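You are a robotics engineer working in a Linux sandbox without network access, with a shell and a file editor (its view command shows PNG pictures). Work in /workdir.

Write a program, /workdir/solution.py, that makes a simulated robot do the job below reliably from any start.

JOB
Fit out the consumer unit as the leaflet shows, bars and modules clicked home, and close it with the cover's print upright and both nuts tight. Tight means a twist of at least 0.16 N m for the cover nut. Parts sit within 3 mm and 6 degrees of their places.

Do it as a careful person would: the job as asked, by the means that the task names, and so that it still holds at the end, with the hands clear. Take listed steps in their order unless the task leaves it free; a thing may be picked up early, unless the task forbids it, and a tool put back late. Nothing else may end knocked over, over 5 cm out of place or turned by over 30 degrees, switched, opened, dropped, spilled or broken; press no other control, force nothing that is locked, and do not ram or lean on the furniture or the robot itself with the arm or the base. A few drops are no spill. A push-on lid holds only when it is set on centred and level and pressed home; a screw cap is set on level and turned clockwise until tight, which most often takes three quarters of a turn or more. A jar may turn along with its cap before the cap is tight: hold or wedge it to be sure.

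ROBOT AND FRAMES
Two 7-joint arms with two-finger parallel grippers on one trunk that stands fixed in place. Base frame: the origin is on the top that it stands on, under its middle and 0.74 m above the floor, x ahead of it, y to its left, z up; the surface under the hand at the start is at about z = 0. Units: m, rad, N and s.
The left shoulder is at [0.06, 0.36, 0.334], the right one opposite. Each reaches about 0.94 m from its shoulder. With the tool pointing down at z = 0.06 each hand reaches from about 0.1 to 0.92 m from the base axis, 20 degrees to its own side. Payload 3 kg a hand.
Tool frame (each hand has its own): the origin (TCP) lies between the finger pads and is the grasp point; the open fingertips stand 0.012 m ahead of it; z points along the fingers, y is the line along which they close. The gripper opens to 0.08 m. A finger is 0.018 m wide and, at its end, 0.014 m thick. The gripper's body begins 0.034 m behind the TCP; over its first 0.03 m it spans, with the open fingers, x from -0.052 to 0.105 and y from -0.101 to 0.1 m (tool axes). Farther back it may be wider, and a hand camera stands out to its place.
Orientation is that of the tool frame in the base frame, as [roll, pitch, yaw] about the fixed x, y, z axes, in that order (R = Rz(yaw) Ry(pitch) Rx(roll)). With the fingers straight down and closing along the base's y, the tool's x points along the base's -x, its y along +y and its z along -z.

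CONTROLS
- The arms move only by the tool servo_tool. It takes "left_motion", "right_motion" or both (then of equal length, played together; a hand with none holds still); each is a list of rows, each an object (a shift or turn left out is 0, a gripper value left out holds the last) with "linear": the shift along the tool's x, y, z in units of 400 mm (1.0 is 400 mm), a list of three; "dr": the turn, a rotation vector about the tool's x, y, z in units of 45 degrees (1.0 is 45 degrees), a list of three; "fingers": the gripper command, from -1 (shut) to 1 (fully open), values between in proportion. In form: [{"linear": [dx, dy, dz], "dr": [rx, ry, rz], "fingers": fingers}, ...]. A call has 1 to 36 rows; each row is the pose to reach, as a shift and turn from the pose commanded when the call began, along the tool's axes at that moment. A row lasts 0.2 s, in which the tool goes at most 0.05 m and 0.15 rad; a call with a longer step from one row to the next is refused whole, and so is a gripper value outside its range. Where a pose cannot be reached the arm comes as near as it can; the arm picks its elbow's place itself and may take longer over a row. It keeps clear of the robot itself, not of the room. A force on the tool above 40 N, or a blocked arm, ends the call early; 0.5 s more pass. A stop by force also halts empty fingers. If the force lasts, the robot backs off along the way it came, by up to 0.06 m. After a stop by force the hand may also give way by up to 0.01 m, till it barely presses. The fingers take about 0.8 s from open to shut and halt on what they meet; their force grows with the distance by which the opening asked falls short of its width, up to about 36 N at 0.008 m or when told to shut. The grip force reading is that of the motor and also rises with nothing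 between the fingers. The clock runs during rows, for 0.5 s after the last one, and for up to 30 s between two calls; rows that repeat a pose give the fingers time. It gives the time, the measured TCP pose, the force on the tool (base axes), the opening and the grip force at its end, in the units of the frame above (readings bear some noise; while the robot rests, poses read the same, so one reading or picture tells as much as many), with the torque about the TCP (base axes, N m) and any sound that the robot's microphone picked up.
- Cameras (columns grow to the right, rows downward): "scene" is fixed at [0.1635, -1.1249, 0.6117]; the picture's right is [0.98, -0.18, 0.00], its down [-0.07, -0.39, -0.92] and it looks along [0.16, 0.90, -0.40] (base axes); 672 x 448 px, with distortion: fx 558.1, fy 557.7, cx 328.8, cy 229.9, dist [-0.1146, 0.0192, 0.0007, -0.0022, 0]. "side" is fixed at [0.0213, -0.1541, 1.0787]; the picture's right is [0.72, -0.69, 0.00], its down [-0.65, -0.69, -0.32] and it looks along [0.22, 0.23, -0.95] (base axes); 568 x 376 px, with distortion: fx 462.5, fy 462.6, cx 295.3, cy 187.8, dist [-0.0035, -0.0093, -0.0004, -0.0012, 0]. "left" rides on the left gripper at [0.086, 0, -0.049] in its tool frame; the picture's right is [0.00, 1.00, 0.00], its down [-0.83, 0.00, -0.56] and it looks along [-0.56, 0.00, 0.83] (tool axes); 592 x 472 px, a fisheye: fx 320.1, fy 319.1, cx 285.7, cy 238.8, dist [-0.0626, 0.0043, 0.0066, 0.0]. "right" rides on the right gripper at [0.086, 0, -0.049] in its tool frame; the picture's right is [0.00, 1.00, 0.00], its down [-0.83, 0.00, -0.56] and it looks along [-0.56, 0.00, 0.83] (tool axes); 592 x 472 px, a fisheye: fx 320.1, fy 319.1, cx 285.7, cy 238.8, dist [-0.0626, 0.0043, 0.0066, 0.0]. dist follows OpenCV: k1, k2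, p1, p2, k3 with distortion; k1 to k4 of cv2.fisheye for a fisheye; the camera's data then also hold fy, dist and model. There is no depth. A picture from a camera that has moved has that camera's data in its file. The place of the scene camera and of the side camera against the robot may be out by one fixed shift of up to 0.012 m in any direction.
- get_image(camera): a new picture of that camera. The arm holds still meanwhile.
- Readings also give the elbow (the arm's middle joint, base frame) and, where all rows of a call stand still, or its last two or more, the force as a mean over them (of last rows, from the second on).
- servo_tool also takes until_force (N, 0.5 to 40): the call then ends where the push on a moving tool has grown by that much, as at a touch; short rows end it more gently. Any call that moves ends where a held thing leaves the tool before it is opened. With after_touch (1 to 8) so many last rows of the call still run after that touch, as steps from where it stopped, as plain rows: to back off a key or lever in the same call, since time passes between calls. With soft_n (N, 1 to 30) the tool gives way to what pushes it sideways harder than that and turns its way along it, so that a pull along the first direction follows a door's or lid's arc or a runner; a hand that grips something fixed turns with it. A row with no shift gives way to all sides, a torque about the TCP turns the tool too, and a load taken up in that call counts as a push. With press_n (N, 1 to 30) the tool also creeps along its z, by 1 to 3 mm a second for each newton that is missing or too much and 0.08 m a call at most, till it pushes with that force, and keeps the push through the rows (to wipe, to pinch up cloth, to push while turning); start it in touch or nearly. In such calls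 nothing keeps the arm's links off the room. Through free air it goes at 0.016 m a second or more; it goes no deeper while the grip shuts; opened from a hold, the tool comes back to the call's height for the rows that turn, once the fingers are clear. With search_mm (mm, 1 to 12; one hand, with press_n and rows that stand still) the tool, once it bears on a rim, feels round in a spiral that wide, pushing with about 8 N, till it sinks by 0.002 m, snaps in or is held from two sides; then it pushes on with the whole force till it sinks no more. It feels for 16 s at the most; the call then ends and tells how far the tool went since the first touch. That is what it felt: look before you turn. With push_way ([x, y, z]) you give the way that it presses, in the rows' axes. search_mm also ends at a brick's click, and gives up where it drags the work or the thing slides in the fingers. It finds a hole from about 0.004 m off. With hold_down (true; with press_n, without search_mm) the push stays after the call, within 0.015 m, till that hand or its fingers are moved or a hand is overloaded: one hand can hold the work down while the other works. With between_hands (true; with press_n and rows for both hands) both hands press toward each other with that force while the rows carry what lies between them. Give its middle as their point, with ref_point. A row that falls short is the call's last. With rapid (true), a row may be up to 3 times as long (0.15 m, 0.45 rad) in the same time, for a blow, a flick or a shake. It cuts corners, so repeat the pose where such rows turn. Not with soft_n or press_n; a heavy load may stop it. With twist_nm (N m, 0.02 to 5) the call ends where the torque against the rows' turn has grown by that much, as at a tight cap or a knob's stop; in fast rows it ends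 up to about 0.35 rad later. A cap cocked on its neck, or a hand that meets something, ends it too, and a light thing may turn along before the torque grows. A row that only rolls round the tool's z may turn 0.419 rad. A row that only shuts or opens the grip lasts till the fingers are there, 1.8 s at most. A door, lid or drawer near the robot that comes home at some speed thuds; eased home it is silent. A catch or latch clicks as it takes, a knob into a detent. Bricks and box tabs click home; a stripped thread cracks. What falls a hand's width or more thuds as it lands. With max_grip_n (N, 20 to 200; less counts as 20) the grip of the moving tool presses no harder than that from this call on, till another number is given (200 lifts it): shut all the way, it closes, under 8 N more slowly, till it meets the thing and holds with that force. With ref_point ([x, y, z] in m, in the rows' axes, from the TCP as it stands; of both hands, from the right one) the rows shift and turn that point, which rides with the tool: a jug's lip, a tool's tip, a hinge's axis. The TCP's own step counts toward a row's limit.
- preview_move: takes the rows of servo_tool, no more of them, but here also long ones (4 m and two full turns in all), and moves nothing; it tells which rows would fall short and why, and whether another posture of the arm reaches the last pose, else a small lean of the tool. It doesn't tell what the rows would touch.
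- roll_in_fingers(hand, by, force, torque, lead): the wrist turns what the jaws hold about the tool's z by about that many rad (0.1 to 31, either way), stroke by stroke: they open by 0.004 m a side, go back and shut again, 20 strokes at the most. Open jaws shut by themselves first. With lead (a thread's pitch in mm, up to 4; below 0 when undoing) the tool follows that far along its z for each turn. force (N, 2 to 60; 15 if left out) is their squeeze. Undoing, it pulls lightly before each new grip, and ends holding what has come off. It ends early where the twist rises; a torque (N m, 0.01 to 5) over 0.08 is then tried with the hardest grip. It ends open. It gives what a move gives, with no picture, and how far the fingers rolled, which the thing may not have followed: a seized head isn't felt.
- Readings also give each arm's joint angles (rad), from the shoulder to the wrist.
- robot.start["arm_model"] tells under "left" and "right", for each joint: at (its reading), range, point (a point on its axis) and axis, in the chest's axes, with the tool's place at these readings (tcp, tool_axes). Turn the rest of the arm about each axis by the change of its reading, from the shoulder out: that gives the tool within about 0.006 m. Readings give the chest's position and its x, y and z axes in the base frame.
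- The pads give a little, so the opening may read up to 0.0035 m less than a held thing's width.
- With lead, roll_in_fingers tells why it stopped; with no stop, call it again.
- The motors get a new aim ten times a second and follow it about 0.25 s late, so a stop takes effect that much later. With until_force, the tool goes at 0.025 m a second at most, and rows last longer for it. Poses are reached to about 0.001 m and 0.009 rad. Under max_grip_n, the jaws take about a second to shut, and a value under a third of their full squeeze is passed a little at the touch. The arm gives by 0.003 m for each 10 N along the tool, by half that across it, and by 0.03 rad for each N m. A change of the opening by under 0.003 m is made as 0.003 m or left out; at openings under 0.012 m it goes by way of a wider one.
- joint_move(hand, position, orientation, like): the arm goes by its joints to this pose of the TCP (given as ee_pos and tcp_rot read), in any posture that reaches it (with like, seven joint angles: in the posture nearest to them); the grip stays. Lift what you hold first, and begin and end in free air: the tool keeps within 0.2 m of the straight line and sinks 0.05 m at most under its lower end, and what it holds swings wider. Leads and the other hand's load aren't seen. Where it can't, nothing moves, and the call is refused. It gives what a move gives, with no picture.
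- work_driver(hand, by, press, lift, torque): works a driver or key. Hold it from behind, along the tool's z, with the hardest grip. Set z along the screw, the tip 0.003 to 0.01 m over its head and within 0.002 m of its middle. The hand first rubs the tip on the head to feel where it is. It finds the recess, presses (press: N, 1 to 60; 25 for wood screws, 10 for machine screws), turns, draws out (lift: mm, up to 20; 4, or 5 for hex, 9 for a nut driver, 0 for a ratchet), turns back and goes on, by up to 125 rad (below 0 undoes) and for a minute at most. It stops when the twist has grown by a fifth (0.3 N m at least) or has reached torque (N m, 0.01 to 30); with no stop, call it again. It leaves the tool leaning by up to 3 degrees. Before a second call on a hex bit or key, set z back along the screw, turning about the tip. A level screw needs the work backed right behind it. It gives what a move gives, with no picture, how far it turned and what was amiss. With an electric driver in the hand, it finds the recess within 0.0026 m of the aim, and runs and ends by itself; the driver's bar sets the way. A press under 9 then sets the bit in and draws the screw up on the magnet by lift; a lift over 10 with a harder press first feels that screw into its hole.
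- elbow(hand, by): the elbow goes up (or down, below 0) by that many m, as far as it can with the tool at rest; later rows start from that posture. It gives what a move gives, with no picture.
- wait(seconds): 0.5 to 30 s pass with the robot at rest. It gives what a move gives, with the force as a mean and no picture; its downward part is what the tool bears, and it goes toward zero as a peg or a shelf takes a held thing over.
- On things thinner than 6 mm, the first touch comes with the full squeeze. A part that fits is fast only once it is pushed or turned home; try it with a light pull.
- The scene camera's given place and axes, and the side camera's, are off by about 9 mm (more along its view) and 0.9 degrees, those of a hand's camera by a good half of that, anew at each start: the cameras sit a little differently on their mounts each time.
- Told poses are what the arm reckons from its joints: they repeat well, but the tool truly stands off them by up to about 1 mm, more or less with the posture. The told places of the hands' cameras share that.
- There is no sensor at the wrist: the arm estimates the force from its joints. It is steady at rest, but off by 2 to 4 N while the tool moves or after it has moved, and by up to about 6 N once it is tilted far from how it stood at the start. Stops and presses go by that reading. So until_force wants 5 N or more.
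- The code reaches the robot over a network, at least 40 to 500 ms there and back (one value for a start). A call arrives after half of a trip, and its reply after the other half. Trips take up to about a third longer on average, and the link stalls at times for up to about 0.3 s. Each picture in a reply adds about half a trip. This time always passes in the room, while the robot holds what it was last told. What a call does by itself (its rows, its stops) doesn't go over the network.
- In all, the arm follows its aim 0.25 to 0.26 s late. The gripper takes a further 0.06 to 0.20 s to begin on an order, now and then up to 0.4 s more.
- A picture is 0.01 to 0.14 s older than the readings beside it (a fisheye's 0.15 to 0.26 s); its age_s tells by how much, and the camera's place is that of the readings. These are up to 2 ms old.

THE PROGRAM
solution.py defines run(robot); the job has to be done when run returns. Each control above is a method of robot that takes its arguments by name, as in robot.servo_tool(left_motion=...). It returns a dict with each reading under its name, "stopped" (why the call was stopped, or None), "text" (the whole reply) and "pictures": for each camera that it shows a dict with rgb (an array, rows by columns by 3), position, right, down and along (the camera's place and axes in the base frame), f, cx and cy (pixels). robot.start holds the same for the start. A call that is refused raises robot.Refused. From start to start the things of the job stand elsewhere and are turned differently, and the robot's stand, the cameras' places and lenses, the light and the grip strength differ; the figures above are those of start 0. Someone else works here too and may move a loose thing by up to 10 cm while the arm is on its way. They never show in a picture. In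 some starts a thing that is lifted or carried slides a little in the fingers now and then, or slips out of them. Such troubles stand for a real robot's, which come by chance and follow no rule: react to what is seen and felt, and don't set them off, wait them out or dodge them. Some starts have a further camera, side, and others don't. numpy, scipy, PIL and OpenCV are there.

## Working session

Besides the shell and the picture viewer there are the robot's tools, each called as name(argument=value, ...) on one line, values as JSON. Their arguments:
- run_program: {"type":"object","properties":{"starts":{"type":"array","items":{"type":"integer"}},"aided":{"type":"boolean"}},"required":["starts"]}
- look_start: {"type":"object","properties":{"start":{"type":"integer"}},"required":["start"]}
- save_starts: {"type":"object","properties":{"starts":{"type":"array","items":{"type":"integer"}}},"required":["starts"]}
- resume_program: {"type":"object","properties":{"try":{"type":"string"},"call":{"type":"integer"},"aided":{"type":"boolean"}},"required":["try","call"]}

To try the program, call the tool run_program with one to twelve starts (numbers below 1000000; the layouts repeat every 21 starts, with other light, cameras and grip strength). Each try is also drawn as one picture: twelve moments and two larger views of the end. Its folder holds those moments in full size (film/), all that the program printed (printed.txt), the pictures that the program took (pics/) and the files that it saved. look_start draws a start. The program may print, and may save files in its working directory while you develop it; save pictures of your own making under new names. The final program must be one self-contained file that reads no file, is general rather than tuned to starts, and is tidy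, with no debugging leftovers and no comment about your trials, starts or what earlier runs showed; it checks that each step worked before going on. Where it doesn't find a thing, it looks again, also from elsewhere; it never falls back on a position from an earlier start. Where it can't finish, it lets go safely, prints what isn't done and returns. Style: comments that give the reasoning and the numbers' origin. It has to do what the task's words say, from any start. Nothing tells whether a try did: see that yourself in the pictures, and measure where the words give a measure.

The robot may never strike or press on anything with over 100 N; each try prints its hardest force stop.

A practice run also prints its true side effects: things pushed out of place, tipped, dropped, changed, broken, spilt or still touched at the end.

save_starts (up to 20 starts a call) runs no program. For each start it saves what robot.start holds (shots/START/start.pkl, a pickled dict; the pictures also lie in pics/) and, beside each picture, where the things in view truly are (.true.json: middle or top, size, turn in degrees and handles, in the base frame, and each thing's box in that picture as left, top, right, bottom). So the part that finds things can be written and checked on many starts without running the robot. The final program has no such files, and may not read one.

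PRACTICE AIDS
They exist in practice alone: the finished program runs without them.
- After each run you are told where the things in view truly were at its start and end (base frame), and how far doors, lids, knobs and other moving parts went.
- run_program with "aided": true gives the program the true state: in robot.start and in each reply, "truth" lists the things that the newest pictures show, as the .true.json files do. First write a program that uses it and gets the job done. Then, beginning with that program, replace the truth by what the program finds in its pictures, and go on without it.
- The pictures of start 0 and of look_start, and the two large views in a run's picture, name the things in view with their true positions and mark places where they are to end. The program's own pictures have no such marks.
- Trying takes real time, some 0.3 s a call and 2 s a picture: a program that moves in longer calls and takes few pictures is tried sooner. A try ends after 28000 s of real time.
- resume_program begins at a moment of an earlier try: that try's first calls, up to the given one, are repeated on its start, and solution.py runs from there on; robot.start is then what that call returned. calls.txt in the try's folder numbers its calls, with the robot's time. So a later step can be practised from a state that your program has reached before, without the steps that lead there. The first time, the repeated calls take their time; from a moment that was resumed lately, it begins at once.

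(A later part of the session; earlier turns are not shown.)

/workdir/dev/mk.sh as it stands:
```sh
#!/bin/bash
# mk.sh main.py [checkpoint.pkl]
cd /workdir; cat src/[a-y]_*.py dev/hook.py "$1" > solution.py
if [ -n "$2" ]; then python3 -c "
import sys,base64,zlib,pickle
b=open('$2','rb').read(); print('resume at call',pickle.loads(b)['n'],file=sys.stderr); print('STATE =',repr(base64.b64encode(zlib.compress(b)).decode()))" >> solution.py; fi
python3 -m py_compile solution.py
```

```bash
cd /workdir; cat src/f_arm.py src/g_cell.py
```

```text
# ---------------------------------------------------------------- moving an arm

PARKED = np.array([-1.4, -0.3, 0.0, 1.9, 0.0, 1.54, 0.0])  # high up and swung out to its own side
SELF_GAP = 0.027  # the robot itself refuses to come nearer than about 25 mm to its own body
ROOM_GAP, TRAVEL_GAP = 0.012, 0.024  # kept from the room in slow and in fast moves
TOUCH = 8  # N: twice the error of the force reading while the arm moves
WORLD = np.eye(4)


class Arm:
    def __init__(self, cell, side):
        self.cell, self.side, self.chain = cell, side, Chain(cell.robot.start, side)
        self.mount, self.white = np.eye(4), np.full(3, 150.0)
        self.load = self.held = self.width = None  # the thing in the fingers, its pose in the tool frame, their opening
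        self.failures = []  # tool poses at which a grasp did not work
        self.note(cell.robot.start)
        self.aim = self.tool

    def note(self, reply):
        self.q = np.array(reply[self.side + '_joint angles'])
        self.tool = pose(reply[self.side + '_ee_pos'], Rotation.from_euler('xyz', reply[self.side + '_tcp_rot']).as_matrix())
        self.force = np.array(reply[self.side + '_ft_force'])
        self.torque = np.array(reply[self.side + '_ft_torque'])
        self.opening = reply[self.side + '_gripper_width']

    @property
    def other(self):
        return next(arm for arm in self.cell.arms if arm is not self)

    def look(self):
        """A picture at rest; the fisheye's pictures are up to 0.26 s old, so the arm first waits."""
        self.cell.call('wait', seconds=0.5)
        picture = self.cell.listen(self.cell.robot.get_image(camera=self.side))['pictures'][self.side]
        return View(picture, self.tool, self.opening, self.mount, self.white)

    # ----- planning

    def burden(self):
        fingers = balls(finger_balls(self.opening))
        return fingers if self.load is None else np.r_[fingers, self.load.shape.wire(self.held)]

    def spare(self, q, extra, low=False, beside=None):
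        """How much room each posture leaves beyond what it needs; `low` lets the hand go down among the things."""
        body = self.chain.body(q, extra)
        if beside is None:
            beside = PARKED if self.other.load is None else self.other.q
        neighbour = np.concatenate(self.other.chain.body(np.array([beside]), balls(finger_balls(OPEN))), axis=1)
        moving = np.concatenate(body[1:4] if low else body[1:], axis=1)
        return np.minimum.reduce([self.chain.own_gap(body) - SELF_GAP, 0.2 * (self.chain.slack(q) - 0.04),
                                  ball_gap(np.concatenate(body[1:], axis=1), neighbour) - SELF_GAP,
                                  box_gap(moving, self.cell.furniture() + self.cell.heaps()) - (ROOM_GAP if low else TRAVEL_GAP)])

    def ranked(self, T, extra, low=False):
        """The clear postures for a pose with their costs, best first: arm in one plane, room to spare."""
        q = self.chain.postures(T)
        if not len(q):
            return []
        spare = self.spare(q, extra, low)
        cost = 8 * (np.abs(q[:, 2]) + np.abs(q[:, 4])) + 3 * np.abs(q[:, 6]) + 800 * np.clip(0.02 - spare, 0, 1)
        cost += 15 * (np.abs(q[:, 4]) > np.pi / 2)  # a wrist turned over takes a wide swing to turn back
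        return [(cost[i], q[i]) for i in np.argsort(cost) if spare[i] > 0]

    def clear_along(self, q, poses, opening):
        """For each of some low poses in turn, whether the arm gets there from q with room to spare."""
        for T in poses:
            q = self.chain.follow(self.chain.follow(q, T), T)
            yield self.spare(q[None], balls(finger_balls(opening)), low=True)[0] > 0

    def route(self, goal):
        """Postures up to `goal` between which the joints can move straight, by trees grown from both ends."""
        def spare(q):
            return self.spare(q, self.burden(), beside=self.other.q)

        least = min(0, spare(np.array([self.q, goal])).min()) - 0.001

        def joined(a, b):
            line = np.linspace(a, b, int(np.abs(a - b).max() / 0.03) + 2)
            return spare(line[::6]).min() > least and spare(line).min() > least

        def length(path):
            return np.linalg.norm(np.diff(path, axis=0) * [2, 2, 2, 2, 1, 1, 0.5], axis=1).sum()

        if joined(self.q, goal):
            return [goal]
        dice, trees = np.random.default_rng(0), ([[self.q]], [[goal]])
        for scatter in np.linspace(0.15, 1.0, 12):
            vias = self.q + (goal - self.q) * dice.random((150, 1)) + dice.normal(size=(150, 7)) * scatter
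            vias = vias[spare(vias) > 0.005]
            for via in sorted(vias, key=lambda q: length([self.q, q, goal]))[:20]:
                links = [next((path + [via] for path in sorted(tree, key=lambda p: length(p + [via]))[:4]
                               if joined(path[-1], via)), None) for tree in trees]
                if all(links):
                    return links[0][1:] + links[1][-2::-1]
                for tree, link in zip(trees, links):
                    tree += [link] if link else []
        raise NoWay(f'the {self.side} arm has no clear way')

    # ----- moving

    def travel(self, goal):
        """Through free air to a posture. Legs that bow much, or that the robot refuses, are cut in two."""
        ahead = self.route(goal)
        for _ in range(200):
            q = ahead[0]
            line = np.array([self.chain.tool(p)[:3, 3] for p in np.linspace(self.q, q, 9)])
            bow = np.linalg.norm(line - np.linspace(line[0], line[-1], 9), axis=1).max()
            if bow < 0.12 and line[:, 2].min() > line[[0, -1], 2].min() - 0.03 and self.swing(q):
                ahead.pop(0)
            elif np.abs(q - self.q).max() > 0.15:
                ahead.insert(0, (self.q + q) / 2)
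            else:
                break
            if not ahead:
                return
        raise NoWay(f'the {self.side} arm refuses to go on')

    def swing(self, q):
        T = self.chain.tool(q)
        try:
            self.cell.call('joint_move', hand=self.side, position=T[:3, 3].tolist(), like=q.tolist(),
                           orientation=Rotation.from_matrix(T[:3, :3]).as_euler('xyz').tolist())
        except Trouble:
            return False
        self.aim = T
        self.check_arrival(0.008)
        return True

    def check_arrival(self, within):
        miss = untwist(inv(self.aim) @ self.tool)
        if self.cell.stopped or np.linalg.norm(miss[:3]) > within or np.linalg.norm(miss[3:]) > 0.05:
            self.aim = self.tool
            raise Trouble(self.cell.stopped or f'the {self.side} hand did not get where it was sent')

    def travel_to(self, T):
        options = self.ranked(T, self.burden())
        if not options:
            raise Trouble(f'the {self.side} arm cannot reach a pose')
        self.travel(min(options, key=lambda o: o[0] + 3 * np.abs(o[1] - self.q).sum())[1])

    def park(self):
        if np.abs(self.q - PARKED).max() > 0.15:
            self.travel(PARKED)

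    def take_over(self):
        """Only one arm works at a time; the other is parked well out of its way."""
        self.other.park()

    def row(self, T, opening=None):
        change = untwist(inv(self.aim) @ T)
        row = {'linear': (change[:3] / 0.4).tolist(), 'dr': (change[3:] / (45 * DEG)).tolist()}
        return row if opening is None else {**row, 'fingers': float(np.clip(opening / 0.04 - 1, -1, 1))}

    def reaches(self, poses):
        reply = self.cell.robot.preview_move(**{self.side + '_motion': [self.row(T) for T in poses]})
        return 'fall short' not in self.cell.listen(reply)['text']

    def play(self, poses, opening=None, **options):
        """One row for each pose, in calls of 36. Returns why the robot stopped on the way, or None."""
        for first in range(0, len(poses), 36):
            part = poses[first:first + 36]
            self.cell.call('servo_tool', **{self.side + '_motion': [self.row(T, opening) for T in part]}, **options)
            self.aim = self.tool if self.cell.stopped else part[-1]
            if self.cell.stopped:
                break
        return self.cell.stopped

    def go(self, T, step=0.02, turn_step=0.1, **options):
        """Straight to a pose, at most `step` a row."""
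        change = untwist(inv(self.aim) @ T)
        count = int(max(np.linalg.norm(change[:3]) / step, np.linalg.norm(change[3:]) / turn_step)) + 1
        return self.play([self.aim @ twist(change * i / count) for i in range(1, count + 1)], **options)

    def move(self, T, **options):
        """As go, where nothing should be in the way."""
        self.go(T, **options)
        self.check_arrival(0.003)

    def touch(self, T, step):
        """Gently down toward a pose till something bears. Friction in the joints can feign that, but hardly twice at one height."""
        before = np.inf
        for _ in range(4):
            if not self.go(T, step=step, until_force=TOUCH - 2) or before - self.tool[2, 3] < 0.5 * MM:
                break
            before = self.tool[2, 3]

    def grip(self, opening):
        """The jolt of a touch can stop the call and halt the fingers; then they are told again."""
        for _ in range(3):
            if not self.go(self.aim, opening=opening):
                break

    def has_failed_at(self, T):
        return any(np.abs(untwist(inv(P) @ T) / ([0.012] * 3 + [0.15] * 3)).max() < 1 for P in self.failures)


# ---------------------------------------------------------------- the work place

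# How many times a thing that lies on each of the FACES must be turned over before it can be fitted. The jaws cannot
# span a bar or the comb lengthwise, so from their side these go by way of standing on end; the comb is taken from there.
TURNINGS = {**dict.fromkeys(MODULES + ['inlet', 'nut'], (0, 1, 1, 1, 1, 2)), **dict.fromkeys(BARS, (0, 1, 1, 2, 2, 2)),
            'comb': (0, 0, 0, 1, 1, 1), 'cover': (0, 9, 9, 9, 9, 9)}
LOOSE_TOP = 75  # mm: the height of the modules
PATIENCE = 8000  # s: four times what the job takes


def face_of(shape, T):
    """Which of the FACES a shape at T lies on, flat on the table or in the comb's holder; None if it leans or lies higher."""
    face = (FACES[:, 2] @ T[2, :3]).argmax()
    level = FACES[face, 2] @ T[2, :3] > np.cos(5 * DEG)
    return face if level and apply(T, shape.centre)[2] - np.abs(FACES[face, 2]) @ shape.size / 2 < 6.5 * MM else None


def laid_flat(shape, T):
    """The pose in which a shape near T lies on the table, on the face that is lowest."""
    R = FACES[(FACES[:, 2] @ T[2, :3]).argmax()]
    return flat(*apply(T, shape.centre)[:2], yaw_of(T @ pose(R=R.T))) @ shape.resting(R)


class Thing:
    def __init__(self, kind, T):
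        self.kind, self.T = kind, T
        self.seated, self.tries = kind == 'holder', 0

    @property
    def shape(self):
        return SHAPES[self.kind]

    @property
    def fallen(self):
        """The cover can be taken by its handles wherever it lies."""
        face = face_of(self.shape, self.T)
        return not self.seated and self.kind != 'cover' and (face is None or TURNINGS[self.kind][face] > 0)


class Cell:
    """The robot and what it knows of the things before it."""

    def __init__(self, robot):
        self.robot, self.stopped, self.clock = robot, None, 0.0
        self.clicks = 0  # how many catches hold: each snaps as it takes and pops as it lets go
        self.arms = self.left, self.right = Arm(self, 'left'), Arm(self, 'right')
        self.unit = self.leaflet = self.table = None
        self.things, self.last_seen = [], []
        self.goals = {}  # where the next thing of each kind is to go

    def call(self, control, **arguments):
        try:
            reply = getattr(self.robot, control)(**arguments)
        except self.robot.Refused as refusal:
            raise Trouble(f'{control} was refused: {refusal}')
        for arm in self.arms:
            arm.note(reply)
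        self.stopped, self.clock = reply['stopped'], reply['clock']
        return self.listen(reply)

    def listen(self, reply):
        sounds = str(reply.get('heard'))
        self.clicks += sounds.count('snap') - sounds.count('pop')
        return reply

    def clipped(self):
        """The seated things that should have clicked."""
        return [t for t in self.things if t.seated and t.kind in MODULES + BARS]

    def lose(self, thing):
        self.things.remove(thing)
        self.last_seen.append(thing.T[:2, 3])

    def loose(self, kind=None):
        return [t for t in self.things if not t.seated and kind in (None, t.kind)]

    def note_table(self):
        """The table is convex, so it lies under everything between the things and the arms that stand on it."""
        feet = [shape.wire(T)[:, :2] for shape, T in self.scene()] + [arm.chain.shoulder[None, :2] for arm in self.arms]
        self.table = cv2.convexHull(np.concatenate(feet).astype(np.float32))

    def furniture(self):
        """Table, wall, the mast between the arms, the leaflet's stand, and the corners beyond the table's ends, where
        the room's posts stand. Until the unit and the leaflet have been measured, all room that they may take is kept."""
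        fixed = [solid(WORLD, -300, 900, -900, 900, -100, 0), solid(WORLD, 750, 900, -900, 900, 0, 1500),
                 solid(WORLD, -200, 85, -55, 55, 0, 150), solid(WORLD, -400, 20, -45, 45, 0, 1500)]
        y, doubt = (0, 110) if self.unit is None else (self.unit[1, 3], 0)
        if self.leaflet is None:
            stand = solid(pose((0.48, y, 0)) @ LEANING, 0, 250, -290 - doubt, 290 + doubt, -30, 345)
        else:
            stand = solid(self.leaflet, -9, 160, -220, 220, -30, 320)
        return fixed + [stand, solid(pose((0, y, 0)), 590, 900, -1200, doubt - TABLE_END - 10, 0, 1500),
                        solid(pose((0, y, 0)), 590, 900, TABLE_END + 10 - doubt, 1200, 0, 1500)]

    def heaps(self):
        """Boxes round all things: the loose ones' height everywhere, any that stand on end, the unit with its cover."""
        top = LOOSE_TOP if len(self.clipped()) < len(ROW + BARS) else SHAPES['cover'].size[2] / MM + 2
        boxes = [solid(WORLD, -300, 900, -900, 900, -100, top)]
        boxes += [box for box in (t.shape.bounds(t.T) for t in self.loose() if t not in (self.left.load, self.right.load))
                  if box[0][2, 3] + np.abs(box[0][2, :3]) @ box[1] > top * MM]
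        return boxes if self.unit is None else boxes + [solid(self.unit, -150, 150, -95, 95, 0, 102)]

    def scene(self, without=None):
        """What the pictures should show, as (shape, pose)."""
        things = [(t.shape, t.T) for t in self.things if t is not without]
        return things if self.unit is None or without == 'unit' else things + [(SHAPES['unit'], self.unit)]

    def backdrop(self):
        """The scene, and as hidden what has no model: the leaflet, the mast and the arms' bases."""
        bases = [block('hidden', *arm.chain.shoulder[:2] / MM - (20, 0), 105, 105, 0, 330, True) for arm in self.arms]
        return self.scene() + [(Shape(bases), WORLD)] + [(Shape([block('hidden', 0, 0, *half[:2] / MM, -half[2] / MM, half[2] / MM)]), T)
                                                         for T, half in self.furniture()[1:5]]

    def solids(self, without=None):
        return self.furniture() + [s for shape, T in self.scene(without) for s in shape.solids(T)]
```

```bash
cd /workdir; cat src/h_survey.py
```

```text
# ---------------------------------------------------------------- looking round

CAMERA, GAZE = np.array([0.086, 0, -0.049]), np.array([-0.56, 0, 0.83])  # in the tool frame, as the robot's data give them
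AREA = (0.08, -0.70), (0.68, 0.70)  # the part of the table that the hands can work on
# Camera places for the left arm (mirrored for the right): each spot of AREA is seen from at least three.
LOOKOUTS = [(0.40, 0.10), (0.22, 0.08), (0.25, 0.27), (0.42, 0.30), (0.44, 0.50), (0.24, 0.50)]


def viewpoint(target, distance, yaw, lean):
    R = downward(yaw, lean)
    return pose(np.asarray(target) - R @ (CAMERA + distance * GAZE), R)


def look_from(arm, poses):
    """A view from the first of some poses that the arm can get to."""
    for T in poses:
        if arm.ranked(T, arm.burden()):
            arm.travel_to(T)
            return arm.look()
    raise NoWay(f'the {arm.side} arm cannot get to a place to look from')


def look_down(arm, x, y, height=0.33):
    """With the camera's side toward the arm's own base and leaning by 34 degrees, the camera looks straight down."""
    inward = np.arctan2(arm.chain.shoulder[1] - y, arm.chain.shoulder[0] - x)
    return look_from(arm, (viewpoint((x, y, height + dz), 0, inward + swing * DEG, lean * DEG)
                           for dz in (0, 0.06) for lean in (30, 15, 45) for swing in (0, 45, -45)))


def find_unit(cell):
    """The strip and the pockets make the unit unmistakable. The least blue part of a view is wood: a first white."""
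    for arm, x, y in ((cell.left, 0.34, 0.05), (cell.left, 0.34, 0.3), (cell.right, 0.34, -0.05), (cell.right, 0.34, -0.3)):
        arm.take_over()
        view = look_down(arm, x, y, 0.38)
        colours = view.rgb[view.clear > 0]
        blueness = colours[:, 2] / (colours[:, 0] + 1)
        arm.white = np.median(colours[blueness < np.percentile(blueness, 40)], axis=0) / PAINT['wood']
        view.correct(arm.mount, arm.white)
        T = next(Plan([view], (0.1, y - 0.35), (0.62, y + 0.35)).candidates(SHAPES['unit'], WORLD, cell.furniture()[2:4]))[1]
        T, support = fit([view], SHAPES['unit'], T, [], (0.008, 0.008, 0.008, 0.01, 0.01, 0.05), (7, 5, 3, 2))
        if support > 0.6:
            cell.unit = flat(*T[:2, 3], yaw_of(T))
            return view
    raise Trouble('the consumer unit is nowhere to be seen')


def floor_colour(view, unit):
    """The colour of the case's floor, in the free lanes on both sides of the rail."""
    points = np.array([(x, y, 15) for x in range(-110, 111, 5) for y in (-40, -35, -30, 30, 35, 40)]) * MM
    pixels = view.project(apply(unit, points))[None]
    return np.median(sample(view.rgb, pixels)[sample(view.clear, pixels) > 0], axis=0)


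def calibrate(arm):
    """Find how the camera sits on the hand: the unit must come out level and in one place from every side."""
    cell, shape = arm.cell, SHAPES['unit']
    middle, yaw = apply(cell.unit, (0, 0, 0.02)), yaw_of(cell.unit)
    views = [look_from(arm, (viewpoint(middle, distance + far, yaw + (side + swing) * DEG, lean * DEG)
                             for far in (0, 0.04, 0.08) for swing in (0, 20, -20)))
             for side, distance, lean in ((0, 0.21, 0), (-45, 0.27, 30), (-90, 0.21, 5), (-135, 0.27, 30), (180, 0.21, 0))]
    for needed, span in ((2, 18), (3, 6), (4, 3)):
        steps = np.arange(-span, span + 1, 3)
        arm.white = np.median([floor_colour(view, cell.unit) for view in views], axis=0)
        sights = []
        for view in views:
            view.correct(arm.mount, arm.white)
            T = scan([view], shape, cell.unit, [], grid(steps, steps, steps[::2], yaw=(-1, 1)), 4)
            T, support = fit([view], shape, T, [], [0.006] * 3 + [0.02] * 3, (7, 5, 3, 2, 1.5))
            if support > 0.7:
                sights.append((view.told, inv(view.T) @ T))
        if len(sights) < needed:
            raise Trouble(f'the {arm.side} camera does not see the unit well enough')

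        def misses(v):
            # The arm's poses are good to about 0.5 mm and 0.004 rad; the mount is off by about 6 mm and 0.01 rad.
            off = [untwist(inv(cell.unit @ flat(*v[6:])) @ told @ twist(v[:6]) @ seen) for told, seen in sights]
            return np.r_[(np.array(off) / ([0.0005] * 3 + [0.004] * 3)).ravel(), v[:6] / ([0.006] * 3 + [0.01] * 3)]

        v = least_squares(misses, np.zeros(9), loss='soft_l1', x_scale=0.001).x
        arm.mount, cell.unit = twist(v[:6]), cell.unit @ flat(*v[6:])
    return views


def looks_down(arm, places, height=0.33):
    """Views from those of some places that the arm can get to."""
    views = []
    for x, y in places:
        with contextlib.suppress(NoWay):
            views.append(look_down(arm, x, y, height))
    return views


def sweep(arm, shift=0.0):
    return looks_down(arm, [(x + shift, (y + shift) * np.sign(arm.chain.shoulder[1])) for x, y in LOOKOUTS])


WANTED = ['cover', 'neutral', 'earth'] + [colour for colour, _ in ROW] + ['comb', 'inlet', 'inlet', 'nut', 'nut']
ON_TABLE = (0.004, 0.004, 0.0007, 0.004, 0.004, 0.1)  # how far a thing that stands on the table may be off


def best_views(views, T, count=3):
    """The nearest views that show a place."""
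    shown = [v for v in views if sample(v.clear, v.project(T[None, None, :3, 3]))[0, 0] > 0.5]
    return sorted(shown, key=lambda v: np.linalg.norm(v.eye - T[:3, 3]))[:count]


def refine(views, shape, T, others, span=4.5):
    """The exact pose of a thing on the table near T, and the share of its edges that the views have there."""
    frame, steps = pose(apply(T, shape.centre)), np.arange(-span, span + 0.1, 1.5)
    T = scan(views, shape, T, others, grid(steps, steps, yaw=range(-9, 10, 3)), 2.5, frame)
    return fit(views, shape, T, others, ON_TABLE, (3, 2, 1.5), pose(apply(T, shape.centre)))


def take_stock(cell, views, area=AREA):
    """Add to the known things those that are still missing and that the views show."""
    plan = Plan(views, *area)
    for kind in dict.fromkeys(WANTED):
        count = missing(cell).count(kind)
        shape, found = SHAPES[kind], []
        rest = pose((0, 0, 0.005)) if kind == 'comb' else WORLD
        taken = cell.furniture()[1:] + [s.bounds(T) for s, T in cell.scene() if s is not SHAPES['holder']]
        for score, T in itertools.islice(plan.candidates(shape, rest, taken), 25 if count else 0):
            chosen = apart(found)[:count]
            if score < 0.4 or (len(chosen) == count and score < 0.88 * min(f[1] for f in chosen)):
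                break
            T, support = refine(best_views(views, T), shape, T, cell.scene())
            if support > (0.5 if kind == 'nut' else 0.55) and all(np.linalg.norm((T - t.T)[:3, 3]) > 0.013 for t in cell.loose()):
                found.append((score * support, score, T))
        cell.things += [Thing(kind, T) for *_, T in apart(found)[:count]]


def apart(found):
    """Of findings (merit, ..., pose) for one place, only the best."""
    kept = []
    for finding in sorted(found, key=lambda f: -f[0]):
        if all(np.linalg.norm(finding[-1][:2, 3] - other[-1][:2, 3]) > 0.018 for other in kept):
            kept.append(finding)
    return kept


def missing(cell):
    return [kind for kind in dict.fromkeys(WANTED) for _ in range(WANTED.count(kind) - sum(t.kind == kind for t in cell.things))]


def find_leaflet(cell, views):
    """Measure where the leaflet stands behind the unit: the hands pass close by, and it is easily pushed away."""
    foot = cell.unit @ flat(0, 0.16, 90 * DEG)
    views = sorted(views, key=lambda view: np.linalg.norm(view.eye - foot[:3, 3]))[:6]
    T = scan(views, LEAFLET, foot @ LEANING, cell.scene(), grid(range(-45, 46, 5), range(-100, 101, 5), yaw=range(-9, 10)), 4, foot)
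    T, support = fit(views, LEAFLET, T, cell.scene(), ON_TABLE, (4, 3, 2), foot)
    debug(f'leaflet {support:.2f}', inv(foot) @ T @ inv(LEANING))
    if support > 0.6:
        cell.leaflet = T


def survey(cell):
    find_leaflet(cell, [find_unit(cell)])
    views = []
    for arm in cell.arms:
        arm.take_over()
        calibrate(arm)
        views += sweep(arm)
    take_stock(cell, views)
    cell.things += [Thing('holder', t.T) for t in cell.things if t.kind == 'comb']
    find_leaflet(cell, views)
    cell.note_table()


# ---------------------------------------------------------------- looking for what has gone

def lookalikes(kind):
    """The modules that differ from one only by their noses."""
    return [other for other in MODULES if kind in MODULES and SHAPES[other].size[0] == SHAPES[kind].size[0]]


def identify(cell, views, module):
    """Tell the kind and the way round of a standing module by the colours on its nose. True if it was mistaken."""
    spots, sights = apply(module.T, grid(range(-6, 7, 2), range(-20, 21, 2), (NOSE,))[:, :3]), []
    for view in views if module.kind in MODULES and module.T[2, 2] > 0.9 else ():
        pixels, distances = view.project(spots), np.linalg.norm(spots - view.eye, axis=1)
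        rays = view.rays(pixels)
        bare = view.shows(pixels) & (trace(cell.scene(without=module) + [view.hand], view, rays)[0] > distances)
        if bare.mean() > 0.9 and distances[0] < 0.33:
            sights.append((view, rays[bare], sample(view.tones, pixels[None, bare])[0]))

    def score(guess):
        kind, T = guess
        like = [resemblance(tones, trace([(SHAPES[kind], T)], view, rays)[2]).mean() for view, rays, tones in sights]
        return np.mean(like) - {'blank': 0.2, 'black': 0.05}.get(kind, 0)  # blur makes every colour greyer

    if not sights:
        return False
    best = max(itertools.product(lookalikes(module.kind), (module.T, module.T @ flat(0, 0, np.pi))), key=score)
    mistaken = score(best) > score((module.kind, module.T)) + 0.02
    if mistaken:
        debug(f'identify {module.kind} {score((module.kind, module.T)):.2f} as {best[0]} {score(best):.2f}')
        module.kind, module.T = best
        share_names(cell)
    return mistaken


def share_names(cell):
    """On their sides the modules look alike, so a fallen one gives up its name to one that stands."""
    for thing in [t for t in cell.things if t.fallen]:
        free = [kind for kind in lookalikes(thing.kind) if kind in missing(cell)]
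        if free and sum(t.kind == thing.kind for t in cell.things) > WANTED.count(thing.kind):
            thing.kind = free[0]


def check_things(cell, views, but=None):
    """Forget those loose things that the views should show and do not."""
    for thing in [t for t in cell.loose() if t is not but]:
        near, others = best_views(views, thing.T), cell.scene(without=thing)
        edges = [e for e in (Edges(view, thing.shape, thing.T, others) for view in near) if len(e.points) > 15]
        if len(edges) > 1 and max(e.support(thing.T[None])[0] for e in edges) < 0.7:
            T, support = refine(near, thing.shape, thing.T, others)
            debug(f'check {thing.kind} {support:.2f}', inv(thing.T) @ T)
            if support > (0.4 if thing.kind == 'nut' or thing.fallen else 0.6):  # brass stands out little from the wood
                thing.T = T
                identify(cell, near, thing)
            elif np.linalg.norm(near[0].eye[:2] - thing.T[:2, 3]) < 0.25:
                cell.things.remove(thing)


def paints_of(kinds):
    """The paints that cover most of some things, and None, since their colours change with the way they lie."""
    return {None} | {p for shape in map(SHAPES.get, kinds) for p in shape.paint[shape.bulky & (shape.half.max(axis=1) > 0.2 * shape.size.max())]}


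def suspects(cell, views, area):
    """Where to look closer, as (middle, half width): at patches in the colour of what is missing, and, because grey
    on grey hardly shows from afar, at the unit."""
    windows = [Window(view, cell.backdrop(), view.eye * [1, 1, 0], 0.32, 2 * MM) for view in views]
    ground = Ground(cell.scene(), *area)
    covered = cv2.GaussianBlur(ground.covered(windows, paints_of(missing(cell))), (0, 0), 1.5)
    places = ground.points.reshape(-1, 3)
    x, y, _ = np.abs(apply(inv(cell.unit), places)).T
    covered = covered.ravel() * (x < (TABLE_END - 10) * MM) * ((x > 0.14) | (y > 0.085))
    found = [(0.1, apply(cell.unit, (0, 0, 0.04)), 0.18)] * bool((ground.height > 0.012).any())
    while len(found) < 4 and covered.max() > 0.04:
        peak = places[covered.argmax()]
        near = np.linalg.norm(places - peak, axis=1) < 0.08
        found.append((covered.max(), np.average(places[near], axis=0, weights=np.maximum(covered[near], 0) ** 2), 0.1))
        covered[near] = 0
    debug('suspects ' + ' '.join(f'{f[0]:.2f} {f[1].round(2)}' for f in found))
    return [f[1:] for f in sorted(found, key=lambda f: -f[0])]


def look_round(cell, middle, distance):
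    """Slanted views of a place from all sides that the nearer arm can get to."""
    arm, views = cell.left if middle[1] > 0 else cell.right, []
    arm.take_over()
    for yaw in (np.arange(0, 360, 72) + np.random.uniform(-36, 36)) * DEG:  # a second round gives new views
        with contextlib.suppress(NoWay):
            views.append(look_from(arm, (viewpoint(middle, distance + far, yaw + swing * DEG, lean * DEG)
                                         for far in (0, 0.05) for lean in (0, 12) for swing in (0, 20, -20))))
    return views


def settled(views, thing, others):
    """A thing that lies nearly flat on the table lies exactly so."""
    shape, T = thing.shape, thing.T
    if thing.kind == 'nut':  # round, so its x may as well be level
        T = T @ flat(0, 0, -np.arctan2(T[2, 0], T[2, 1]))
    if thing.kind == 'inlet' and T[2, 2] < 0:  # its top and its underside are alike
        T = T @ pose(shape.centre, turn(0, np.pi)) @ pose(-shape.centre)
    if face_of(shape, T) is None:
        return T
    T = laid_flat(shape, T)
    return fit(views, shape, T, others, ON_TABLE, (3, 2, 1.5), pose(apply(T, shape.centre)))[0]


def examine(cell, views, middle, half, hints):
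    """Add the one missing thing that best explains close views of a place, in any pose. False if none does."""
    half += 0.12 * ('cover' in missing(cell))
    windows = [Window(view, cell.backdrop(), middle, half, max(MM, half / 150)) for view in views]
    ground, found = Ground(cell.scene(), middle[:2] - half, middle[:2] + half), []
    for kind in dict.fromkeys(missing(cell) + [t.kind for t in cell.things if t.fallen and set(lookalikes(t.kind)) & set(missing(cell))]):
        odds = np.maximum(ground.covered(windows, paints_of([kind])), 0) ** 2 + 0.01 * (ground.height > 0.012) + 1e-6
        near = [T for T in [t.T for t in hints if t.kind == kind] + [cell.goals[kind]] if np.linalg.norm(T[:3, 3] - middle) < half]
        worth, support, T = best_pose(SHAPES[kind], views, windows, ground, cell.scene(), odds, near)
        debug(f'examine {kind} {worth:.2f} {support:.2f} {apply(T, SHAPES[kind].centre).round(3)} {T[2, :3].round(2)}')
        if support > 0.5 and worth > (0.8 if support > 0.88 else 1):  # grey on grey shows only by its edges
            found.append((worth, Thing(kind, T)))
    if found:
        thing = max(found, key=lambda f: f[0])[1]
        thing.T = settled(views, thing, cell.scene())
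        cell.things.append(thing)
        identify(cell, views, thing)
        share_names(cell)
    return bool(found)


def search(cell, views, area, last_seen=()):
    """Look closely wherever some views hint at a missing thing. From afar a thing on its side may pass for one that
    stands, so what is found so is only returned as hints."""
    check_things(cell, views)
    count = len(cell.things)
    take_stock(cell, views, area)
    cell.things, hints = cell.things[:count], cell.things[count:]
    places = [(apply(t.T, t.shape.centre), 0.1) for t in hints] + (suspects(cell, views, area) if missing(cell) else [])
    done = []
    for middle, half in places + [(np.r_[spot, 0.02], 0.1) for spot in last_seen]:
        if missing(cell) and all(np.linalg.norm((middle - other)[:2]) > 0.05 for other in done):
            done.append(middle)
            close = look_round(cell, middle, 0.14 + 0.8 * half + 0.1 * ('cover' in missing(cell)))
            check_things(cell, close)
            for _ in range(5):
                if len(close) < 2 or not missing(cell) or not examine(cell, close, middle, half, hints):
                    break
                check_things(cell, close, but=cell.things[-1])
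    return hints


def search_table(cell):
    """Look for what is missing: round the places where it was last seen, then all over the table from new places."""
    while cell.last_seen and missing(cell):
        x, y = np.clip(cell.last_seen.pop(0), *AREA)
        arm = cell.left if y > 0 else cell.right
        arm.take_over()
        views = looks_down(arm, [(max(x + dx, 0.25), y + dy) for dx, dy in ((0.05, 0), (-0.03, 0.07), (-0.03, -0.07))], 0.3)
        search(cell, views, np.clip([(x - 0.2, y - 0.2), (x + 0.2, y + 0.2)], *AREA), [(x, y)])
    cell.last_seen.clear()
    hints = []
    for shift in (0.03, -0.02):
        views = []
        for arm in cell.arms if missing(cell) else ():
            arm.take_over()
            views += sweep(arm, shift)
        if views:
            hints = search(cell, views, AREA)
    for thing in hints:  # a close look was of no help
        if thing.kind in missing(cell) and all(np.linalg.norm((thing.T - t.T)[:3, 3]) > 0.018 for t in cell.loose()):
            cell.things.append(thing)


def find_again(cell, kind):
    """Search till all things of a kind are known, since one that is lost may lie where the next is to go."""
    for _ in range(4):
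        if cell.clock > PATIENCE:
            raise Hopeless('the job has taken far too long')
        if cell.last_seen or kind in missing(cell):
            search_table(cell)
        if any(t.fallen for t in cell.things):  # this may hide or be the missing one
            return
    if not cell.loose(kind):
        raise Hopeless(f'no loose {kind} is to be seen')
```

```bash
cd /workdir; cat src/j_handle.py
```

```text
# ---------------------------------------------------------------- taking, carrying and putting down

def sight(arm, thing):
    """Measure a thing on the table afresh from where the arm stands, and see that its neighbours are still there."""
    cell, view = arm.cell, arm.look()
    for other in [t for t in cell.things if not t.seated and np.linalg.norm(t.T[:2, 3] - thing.T[:2, 3]) < 0.13]:
        scene = cell.scene(without=other)
        edges = Edges(view, other.shape, other.T, scene)
        if other is thing or (len(edges.points) > 40 and edges.support(other.T[None], 3)[0] < 0.3):
            # A long thing also fits fairly well when it has moved along its length, so the search is widened once.
            first = refine([view], other.shape, other.T, scene, span=6)
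            T, support = max(first, refine([view], other.shape, first[0], scene, span=18), key=lambda found: found[1])
            debug(f'sight {other.kind} {support:.2f}', inv(other.T) @ T)
            if support > (0.5 if other is thing else 0.3):
                other.T = T if other is thing else other.T
            else:
                cell.lose(other)
                raise Trouble(f'the {other.kind} is no longer in its place')
    if identify(cell, [view], thing):
        raise Trouble('a module is not what it seemed from afar')


def check_load(arm):
    if arm.opening < arm.width - 4 * MM:
        raise Trouble(f'the {arm.load.kind} has slipped out of the fingers')


def pick(choice, thing):
    """False if it turns out that the hand cannot get there that way. A grasp that fails is not tried again."""
    arm, grasp, planned = choice.arm, choice.grasp, thing.T @ choice.grasp.G
    arm.take_over()
    try:
        arm.travel(choice.posture)
    except NoWay:
        arm.failures.append(planned)
        return False
    if arm.opening < 0.055:
        arm.grip(0.06)
    sight(arm, thing)
    T, way = thing.T @ grasp.G, (choice.above - planned)[:3, 3]
    above, near = moved(T, way), moved(T, way / way[2] * 0.04)
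    arm.failures.append(T)
    if hand_gap([T, near], grasp.opening, arm.cell.solids(without=thing)).min() < 0.0005 or not arm.reaches([above, near, T]):
        return False
    arm.move(above, opening=grasp.opening)
    arm.move(near, step=0.015)
    touched = arm.go(T, step=0.005, until_force=TOUCH)
    blocked = touched and np.linalg.norm((arm.tool - T)[:3, 3]) > 2.5 * MM
    if not blocked:
        if touched:
            arm.go(raised(arm.aim, 0.7 * MM))
        arm.grip(SHUT)
    if blocked or not -4 * MM < arm.opening - grasp.width < 2.5 * MM:
        arm.grip(grasp.opening)
        arm.go(above)
        arm.cell.lose(thing)
        raise Trouble(f'the fingers did not close on the {thing.kind} as they should')
    arm.failures.pop()
    # The jaws centre and align the thing; along the pads it stays where it was, however far off the hand has stopped.
    arm.load, arm.held, arm.width = thing, moved(grasp.held, (inv(arm.tool) @ T)[:3, 3] * [1, 0, 1]), arm.opening
    if thing.fallen:  # it may be caught on something
        arm.go(moved(arm.tool, way / way[2] * 0.012), step=0.002)
    arm.move(above, step=0.015)
    check_load(arm)
    return True


def locate_unit(cell, view):
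    """The unit as this camera sees it now, so that the camera's and the arm's own errors cancel."""
    fixed = cell.clipped()
    shape = Shape(np.concatenate([SHAPES['unit'].rows] + [t.shape.shifted((inv(cell.unit) @ t.T)[:3, 3]) for t in fixed]))
    others = [(t.shape, t.T) for t in cell.things if t not in fixed]
    unit, support = fit([view], shape, cell.unit, others, [0.0015] * 3 + [0.004] * 3, (4, 3, 2, 1.5))
    debug(f'unit {support:.2f}', inv(cell.unit) @ unit)
    return unit if support > 0.6 else cell.unit


def observe(arm):
    """From one picture: how the load sits in the fingers, and where the unit is."""
    cell, thing, view = arm.cell, arm.load, arm.look()
    check_load(arm)
    others, T = cell.scene(without=thing), arm.tool @ arm.held
    # Flat pads leave a thing free only to slide between them and to turn about their common axis.
    slid = scan([view], thing.shape, T, others, grid(x=np.arange(-9, 9.1, 1.5), z=np.arange(-6, 12.1, 1.5), pitch=range(-16, 17, 4)), 3, arm.tool)
    slid, slid_support = fit([view], thing.shape, T, others, (0.003, 0.0005, 0.003, 0.005, 0.04, 0.005), (4, 3, 2, 1.5), arm.tool, slid)
    T, support = fit([view], thing.shape, T, others, (0.0004, 0.0003, 0.0004, 0.003, 0.005, 0.003), (3, 2, 1.5), arm.tool)
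    debug(f'held {thing.kind} {support:.2f}', inv(arm.tool) @ T @ inv(arm.held))
    debug(f'slid {thing.kind} {slid_support:.2f}', inv(arm.tool) @ slid @ inv(arm.held))
    if slid_support > support + 0.08:
        T, support = slid, slid_support
    if support < 0.45 and len(Edges(view, thing.shape, T, others).points) >= 8:  # over its own colour nothing shows
        raise Trouble(f'the {thing.kind} does not sit in the fingers as it should')
    arm.held, thing.T = inv(arm.tool) @ T, T
    return locate_unit(cell, view)


def carry(arm, goals):
    """Bring the load above the one of some equal goals that suits the arm, and return that."""
    way = delivery(arm, arm.load, arm.held, arm.width, goals, margin=-0.002)
    if way is None:
        raise Trouble(f'the {arm.side} arm cannot bring the {arm.load.kind} there in this grasp')
    arm.travel(way[1])
    check_load(arm)
    return way[3]


def let_go(arm, opening):
    """Take the weight off, open, and rise till the hand is above everything."""
    arm.go(arm.tool)
    arm.load.T = arm.tool @ arm.held
    arm.grip(opening)
    arm.load = None
    withdraw(arm)


def withdraw(arm):
    """Straight up until the hand and its load are above everything."""
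    T, q = arm.aim, arm.q
    for _ in range(12):
        if box_gap(arm.chain.body(q[None], arm.burden())[-1], arm.cell.heaps())[0] > TRAVEL_GAP + 0.003:
            break
        T = raised(T, 0.015)
        q = arm.chain.follow(q, T)
    if T is not arm.aim:
        arm.go(T, step=0.015)


def put_down(arm, spot):
    thing = arm.load
    carry(arm, [spot])
    T = spot @ inv(arm.held)
    arm.move(raised(T, 0.03), step=0.015)
    arm.touch(raised(T, -0.003), 0.003)
    check_load(arm)
    let_go(arm, arm.width + 12 * MM)
    thing.T, thing.tries = spot, 0


def free_spots(arm, thing, grasp, rest, away=None):
    """Yields clear places, best first, where an arm can set a thing down in a resting pose; not near `away`."""
    cell = arm.cell
    solids, plain, outline = cell.solids(without=thing), grasps(thing.kind)[0], thing.shape.wire(rest)[::3]
    spots = []
    for x, y in itertools.product(np.arange(0.15, 0.5, 0.025), np.arange(-0.5, 0.5, 0.025)):
        inside = cv2.pointPolygonTest(cell.table, (float(x), float(y)), True)
        near = [s for s in solids if np.linalg.norm(s[0][:2, 3] - (x, y)) < np.linalg.norm(s[1]) + 0.2]
        if inside < min(np.linalg.norm(outline[:, :2], axis=1).max(), 0.08) or box_gap(balls([(x / MM, y / MM, 10, 18)]), near[1:]) < 0:
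            continue
        if away is not None and np.linalg.norm(away.T[:2, 3] - (x, y)) < 0.15:
            continue
        poses = np.array([flat(x, y, yaw_of(cell.unit) + yaw) for yaw in np.arange(-180, 180, 30) * DEG])
        room = box_gap(carry_balls(poses[:, :3, :3], poses[:, :3, 3], outline), near[1:])
        poses = poses @ rest
        fits = (room > 0.014) & (hand_gap(poses @ inv(grasp.held), grasp.width + 12 * MM, near[1:]) > 0.003)
        if rest[2, 2] > 0.9:
            fits &= hand_gap(poses @ plain.G, plain.opening, near) > 0.002
        from_bases = min([np.hypot(x, y)] + [np.linalg.norm(arm.chain.shoulder[:2] - (x, y)) for arm in cell.arms])
        # Best are roomy places away from the mast and the arms' bases that need a short trip and little turning.
        spots += [(min(r, 0.05) + 0.3 * min(from_bases, 0.28) - 0.03 * np.linalg.norm(thing.T[:2, 3] - (x, y))
                   - 0.008 * np.linalg.norm(untwist(inv(thing.T) @ T)[3:]), T) for r, T in zip(room[fits], poses[fits])]
    for _, T in sorted(spots, key=lambda s: -s[0])[:400]:
        if delivery(arm, thing, grasp.held, grasp.width + 7 * MM, [T], margin=0.001):
            yield T


def onward(cell, thing, spots, goal, limit=np.inf):
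    """Of some places for a thing, the one from which it best goes on to its goal, or at least can be taken at less cost than `limit`."""
    for target, most in ((goal, 22), (goal, 35), (goal, 65), (None, min(50, limit))):
        for T in spots:
            if choose(cell, thing, T, target, limit=most):
                return T
    return None


def set_aside(arm, goal):
    """Put down whatever the hand holds, the right way up if it can."""
    cell, thing = arm.cell, arm.load
    grasp = Grasp(0, inv(arm.held), arm.width, arm.width)
    homes = [T for t in cell.things if t.kind == 'holder' and thing.kind == 'comb' for T in twins('comb', t.T)]
    home = delivery(arm, thing, arm.held, arm.width, homes)
    if home:
        return put_down(arm, home[3])
    for left, _, rest in resting_poses(thing.kind):
        spots = list(itertools.islice(free_spots(arm, thing, grasp, rest), 12))
        if spots:
            best = None if left else onward(cell, thing, spots, goal)
            return put_down(arm, spots[0] if best is None else best)
    raise Trouble(f'there is no room to put the {thing.kind} down')


def turning_plan(cell, thing, T, most=2, tries=10):
    """(choice, places) for turning a thing at T so that the turnings then left can be done too; None if there is no way."""
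    for choice, left, rest in itertools.islice(turnings(cell, thing, T, most), tries):
        spots = free_spots(choice.arm, thing, choice.grasp, rest)
        spots = (S for S in itertools.islice(spots, 0, 60, 3) if not left or turning_plan(cell, thing, laid_flat(thing.shape, S), left - 1, 2))
        spots = list(itertools.islice(spots, 1 if left else None))
        if spots:
            return choice, spots
    return None


def stand_up(cell, thing, goal):
    """Bring a fallen thing one turning nearer to standing, or one that stands to a roomier place. False if no hand can."""
    plan = turning_plan(cell, thing, thing.T)
    if plan:
        choice, spots = plan
        best = onward(cell, thing, spots, goal) if len(spots) > 1 else None
        debug(f'turn {thing.kind} {choice.arm.side} cost {choice.cost:.0f} w {choice.grasp.width:.3f} {_fmt(thing.T @ choice.grasp.G)} -> {_fmt(spots[0] @ choice.grasp.G)}')
        if pick(choice, thing):
            put_down(choice.arm, spots[0] if best is None else best)
            if thing.kind in MODULES or face_of(thing.shape, thing.T) is None:
                cell.lose(thing)  # only a new look tells which module it is, or how a slanted thing has settled
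    return bool(plan)


def tow(cell, bar, goal):
    """Draw a bar out of a corner with the fingertips. False if no hand can."""
    for arm, G, (_, posture, above), path in itertools.islice(glide_plans(cell, bar, goal), 0, 60, 3):
        arm.take_over()
        arm.travel(posture)
        sight(arm, bar)
        tools, above = bar.T @ inv(path[0]) @ path @ G, bar.T @ inv(path[0]) @ above
        debug(f'tow {arm.side} {_fmt(tools[0])} -> {_fmt(tools[-1])}')
        if not arm.reaches([above, *tools]):
            continue
        way = (above - tools[0])[:3, 3] / (above - tools[0])[2, 3]
        arm.move(above, opening=SHUT)
        arm.move(moved(tools[0], 0.012 * way), step=0.015)
        arm.move(raised(tools[0], 0.004), step=0.004)
        arm.go(raised(tools[0], -0.004), step=0.001, until_force=TOUCH - 2)
        # One more millimetre adds about 4 N, so that the fingertips stay on through the arm's small errors.
        sink = arm.tool[2, 3] - tools[0][2, 3] - MM
        arm.play([raised(T, sink) for T in tools], until_force=25)
        bar.T = flat(*(arm.tool @ inv(G))[:2, 3], yaw_of(arm.tool @ inv(G)))
        withdraw(arm)
        return True
    return False


def shift(cell, thing, goal):
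    """Stand a thing in a better place; if no hand can get at it, a neighbour that is in the way. False if neither works."""
    def in_the_way(other):
        cell.things.remove(other)
        way = next(turnings(cell, thing, thing.T), None) if thing.fallen else choose(cell, thing, thing.T)
        cell.things.append(other)
        return way

    near = [t for t in cell.loose() if t is not thing and not t.fallen and t.kind != 'comb'
            and np.linalg.norm(t.T[:2, 3] - thing.T[:2, 3]) < 0.13 + t.shape.radius / 2]
    for mover in itertools.chain([] if thing.fallen else [thing], filter(in_the_way, near)):
        choice = choose(cell, mover, mover.T)
        if not choice:
            continue
        spots = free_spots(choice.arm, mover, choice.grasp, resting_poses(mover.kind)[0][2], None if mover is thing else thing)
        spot = onward(cell, thing, list(itertools.islice(spots, 12)), goal, choice.cost - 10) if mover is thing else next(spots, None)
        if spot is not None:
            debug(f'shift {mover.kind} {choice.arm.side} cost {choice.cost:.0f} {_fmt(mover.T @ choice.grasp.G)} {_fmt(spot)}')
            if pick(choice, mover):
                put_down(choice.arm, spot)
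            return True
    return False


def fetch(cell, kind):
    """Take a thing of this kind so that it can go to its goal. First all that has fallen is stood up, from the top
    down; and if no thing can be taken so, one is moved to a better place."""
    goal = cell.goals[kind]
    for _ in range(14):
        find_again(cell, kind)
        fallen = sorted((t for t in cell.things if t.fallen), key=lambda t: -apply(t.T, t.shape.centre)[2])
        if any(stand_up(cell, t, cell.goals[t.kind]) for t in fallen):
            continue
        things = cell.loose(kind)
        choices = [(None if t.fallen else choose(cell, t, t.T, goal, 65), t) for t in things]
        choice, thing = min(choices, key=lambda c: c[0].cost if c[0] else np.inf, default=(None, None))
        if choice:
            debug(f'choice {choice.arm.side} cost {choice.cost:.0f} q {choice.posture.round(1)} {_fmt(thing.T @ choice.grasp.G)}')
            if pick(choice, thing):
                return choice.arm
        elif thing and kind in BARS and not thing.fallen and tow(cell, thing, goal):
            continue
        elif not any(way(cell, t, goal) for way in (shift, stand_up) for t in things):
            break
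    for arm in cell.arms:
        arm.failures.clear()  # with nothing else left, they get another chance
    raise Trouble(f'no hand can get at the {kind}')
```

```bash
cd /workdir; dev/mk.sh dev/m2.py; cat dev/m2.py; cat dev/hook.py | head -120
```

```text
FIRST, LAST = 0, 99
def run(robot):
    global VERBOSE
    cell = begin(robot)
    try:
        if not STATE:
            survey(cell); checkpoint(cell, 'survey')
        elif not any(t.kind == 'holder' for t in cell.things):
            cell.things += [Thing('holder', t.T) for t in cell.things if t.kind == 'comb']
        VERBOSE = True
        for i, step in list(enumerate(STEPS))[sum(t.seated and t.kind != 'holder' for t in cell.things):LAST]:
            print('STEP', i, step[0])
            do_step(cell, i)
            checkpoint(cell, i)
        _print('done')
    except (Trouble, Hopeless) as t:
        _print('gave up', t)
    clear_hands(cell)


# ================================================================ development aids
import pickle, time, base64, zlib
np.set_printoptions(precision=4, suppress=True, linewidth=200)
_LOG = open('log.txt', 'w'); _print = print
def print(*a, **k): _print(*a, **k, file=_LOG, flush=True)
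_N = {'call': 0, 'view': 0, 'clock': 0}
_look, _call = Arm.look, Cell.call
def _fmt(T): return f'{(T[:3,3]*1000).round(1)} yaw {yaw_of(T)/DEG:.1f} tilt {np.arccos(min(1,abs(T[2,2])))/DEG:.1f}'
def debug(text, T=None): print('   '+text, '' if T is None else ' '.join(f'{v:.1f}' if i<3 else f'{v:.0f}' for i,v in enumerate(untwist(T)*1000)))
def call(self, control, **a):
    try: r = _call(self, control, **a)
    except Trouble as t: print('   !!', str(t)[:260]); raise
    _N['call'] += 1; _N['clock'] = r['clock']
    side = a.get('hand') or ('left' if 'left_motion' in a else 'right' if 'right_motion' in a else None)
    if side and ((VERBOSE and (control != 'joint_move' or VERBOSE > 1) and (VERBOSE > 1 or abs(getattr(self, side).force).max() > 5)) or r['stopped'] or r.get('heard')):
        arm = getattr(self, side)
        st = r['stopped'] or ''; st = 'touch' if 'changed by as much' in st else st.split('): ')[-1][:70]
        print(f"   [{r['clock']:.0f}] {control[:5]} {side[0]}", *(arm.tool[:3,3]*1000).round(1), 'F', *arm.force.round().astype(int), f'w{arm.opening*1000:.1f}', r.get('heard') or '', st)
    return r
def look(self):
    self.cell.call('wait', seconds=0.5)
    r = self.cell.listen(self.cell.robot.get_image(camera=self.side)); p = r['pictures'][self.side]
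    v = View(p, self.tool, self.opening, self.mount, self.white); v.n = _N['view']; _N['view'] += 1
    q = {k: x for k, x in p.items() if k != 'rgb'}
    cv2.imwrite(f'v{v.n:03d}.png', p['rgb'][..., ::-1])
    c = self.cell
    pickle.dump(dict(pic=q, tool=self.tool, opening=self.opening, mount=self.mount, white=self.white, side=self.side, unit=c.unit, leaflet=c.leaflet, q=self.q, truth=r.get('truth'),
                     things=[(t.kind, t.T, t.seated) for t in c.things], load=self.load and (self.load.kind, self.held)), open(f'v{v.n:03d}.pkl', 'wb'))
    if VERBOSE: print(f'   v{v.n}', end='')
    return v
Arm.look, Cell.call = look, call
VERBOSE = False
class Counted:
    def __init__(self, robot): self._r = robot; self.start = robot.start; self.Refused = robot.Refused; self.n = 0
    def __getattr__(self, k):
        f = getattr(self._r, k)
        def g(**a):
            r = f(**a); self.n += 1
            return r
        return g
def checkpoint(cell, name):
    st = dict(n=cell.robot.n, clicks=cell.clicks, unit=cell.unit, table=cell.table, leaflet=cell.leaflet, things=[{k: v for k, v in vars(t).items() if k != 'shape'} for t in cell.things], view=_N['view'],
              start={k: v for k, v in cell.robot.start.items() if k not in ('pictures', 'truth', 'text')},
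              arms={a.side: dict({k: v for k, v in vars(a).items() if k not in ('cell', 'chain', 'load')}, load=None if a.load is None else cell.things.index(a.load)) for a in cell.arms})
    pickle.dump(st, open(f'ck_{name}.pkl', 'wb')); print(f'== checkpoint {name} after call {cell.robot.n} clock {_N["clock"]:.0f} cpu {time.process_time():.0f}')
def begin(robot):
    robot = Counted(robot)
    if not STATE: return Cell(robot)
    st = pickle.loads(zlib.decompress(base64.b64decode(STATE))); robot.start = st['start']; robot.n = st['n']; _N['view'] = st['view']
    cell = Cell(robot); cell.unit, cell.table, cell.leaflet = st['unit'], st['table'], st.get('leaflet')
    for d in st['things']:
        t = Thing(d['kind'], d['T']); vars(t).update(d); cell.things.append(t)
    cell.clicks = st.get('clicks', len(cell.clipped()))
    for a in cell.arms:
        vars(a).update(st['arms'][a.side]); a.load = None if a.load is None else cell.things[a.load]
    return cell
STATE = ''
```

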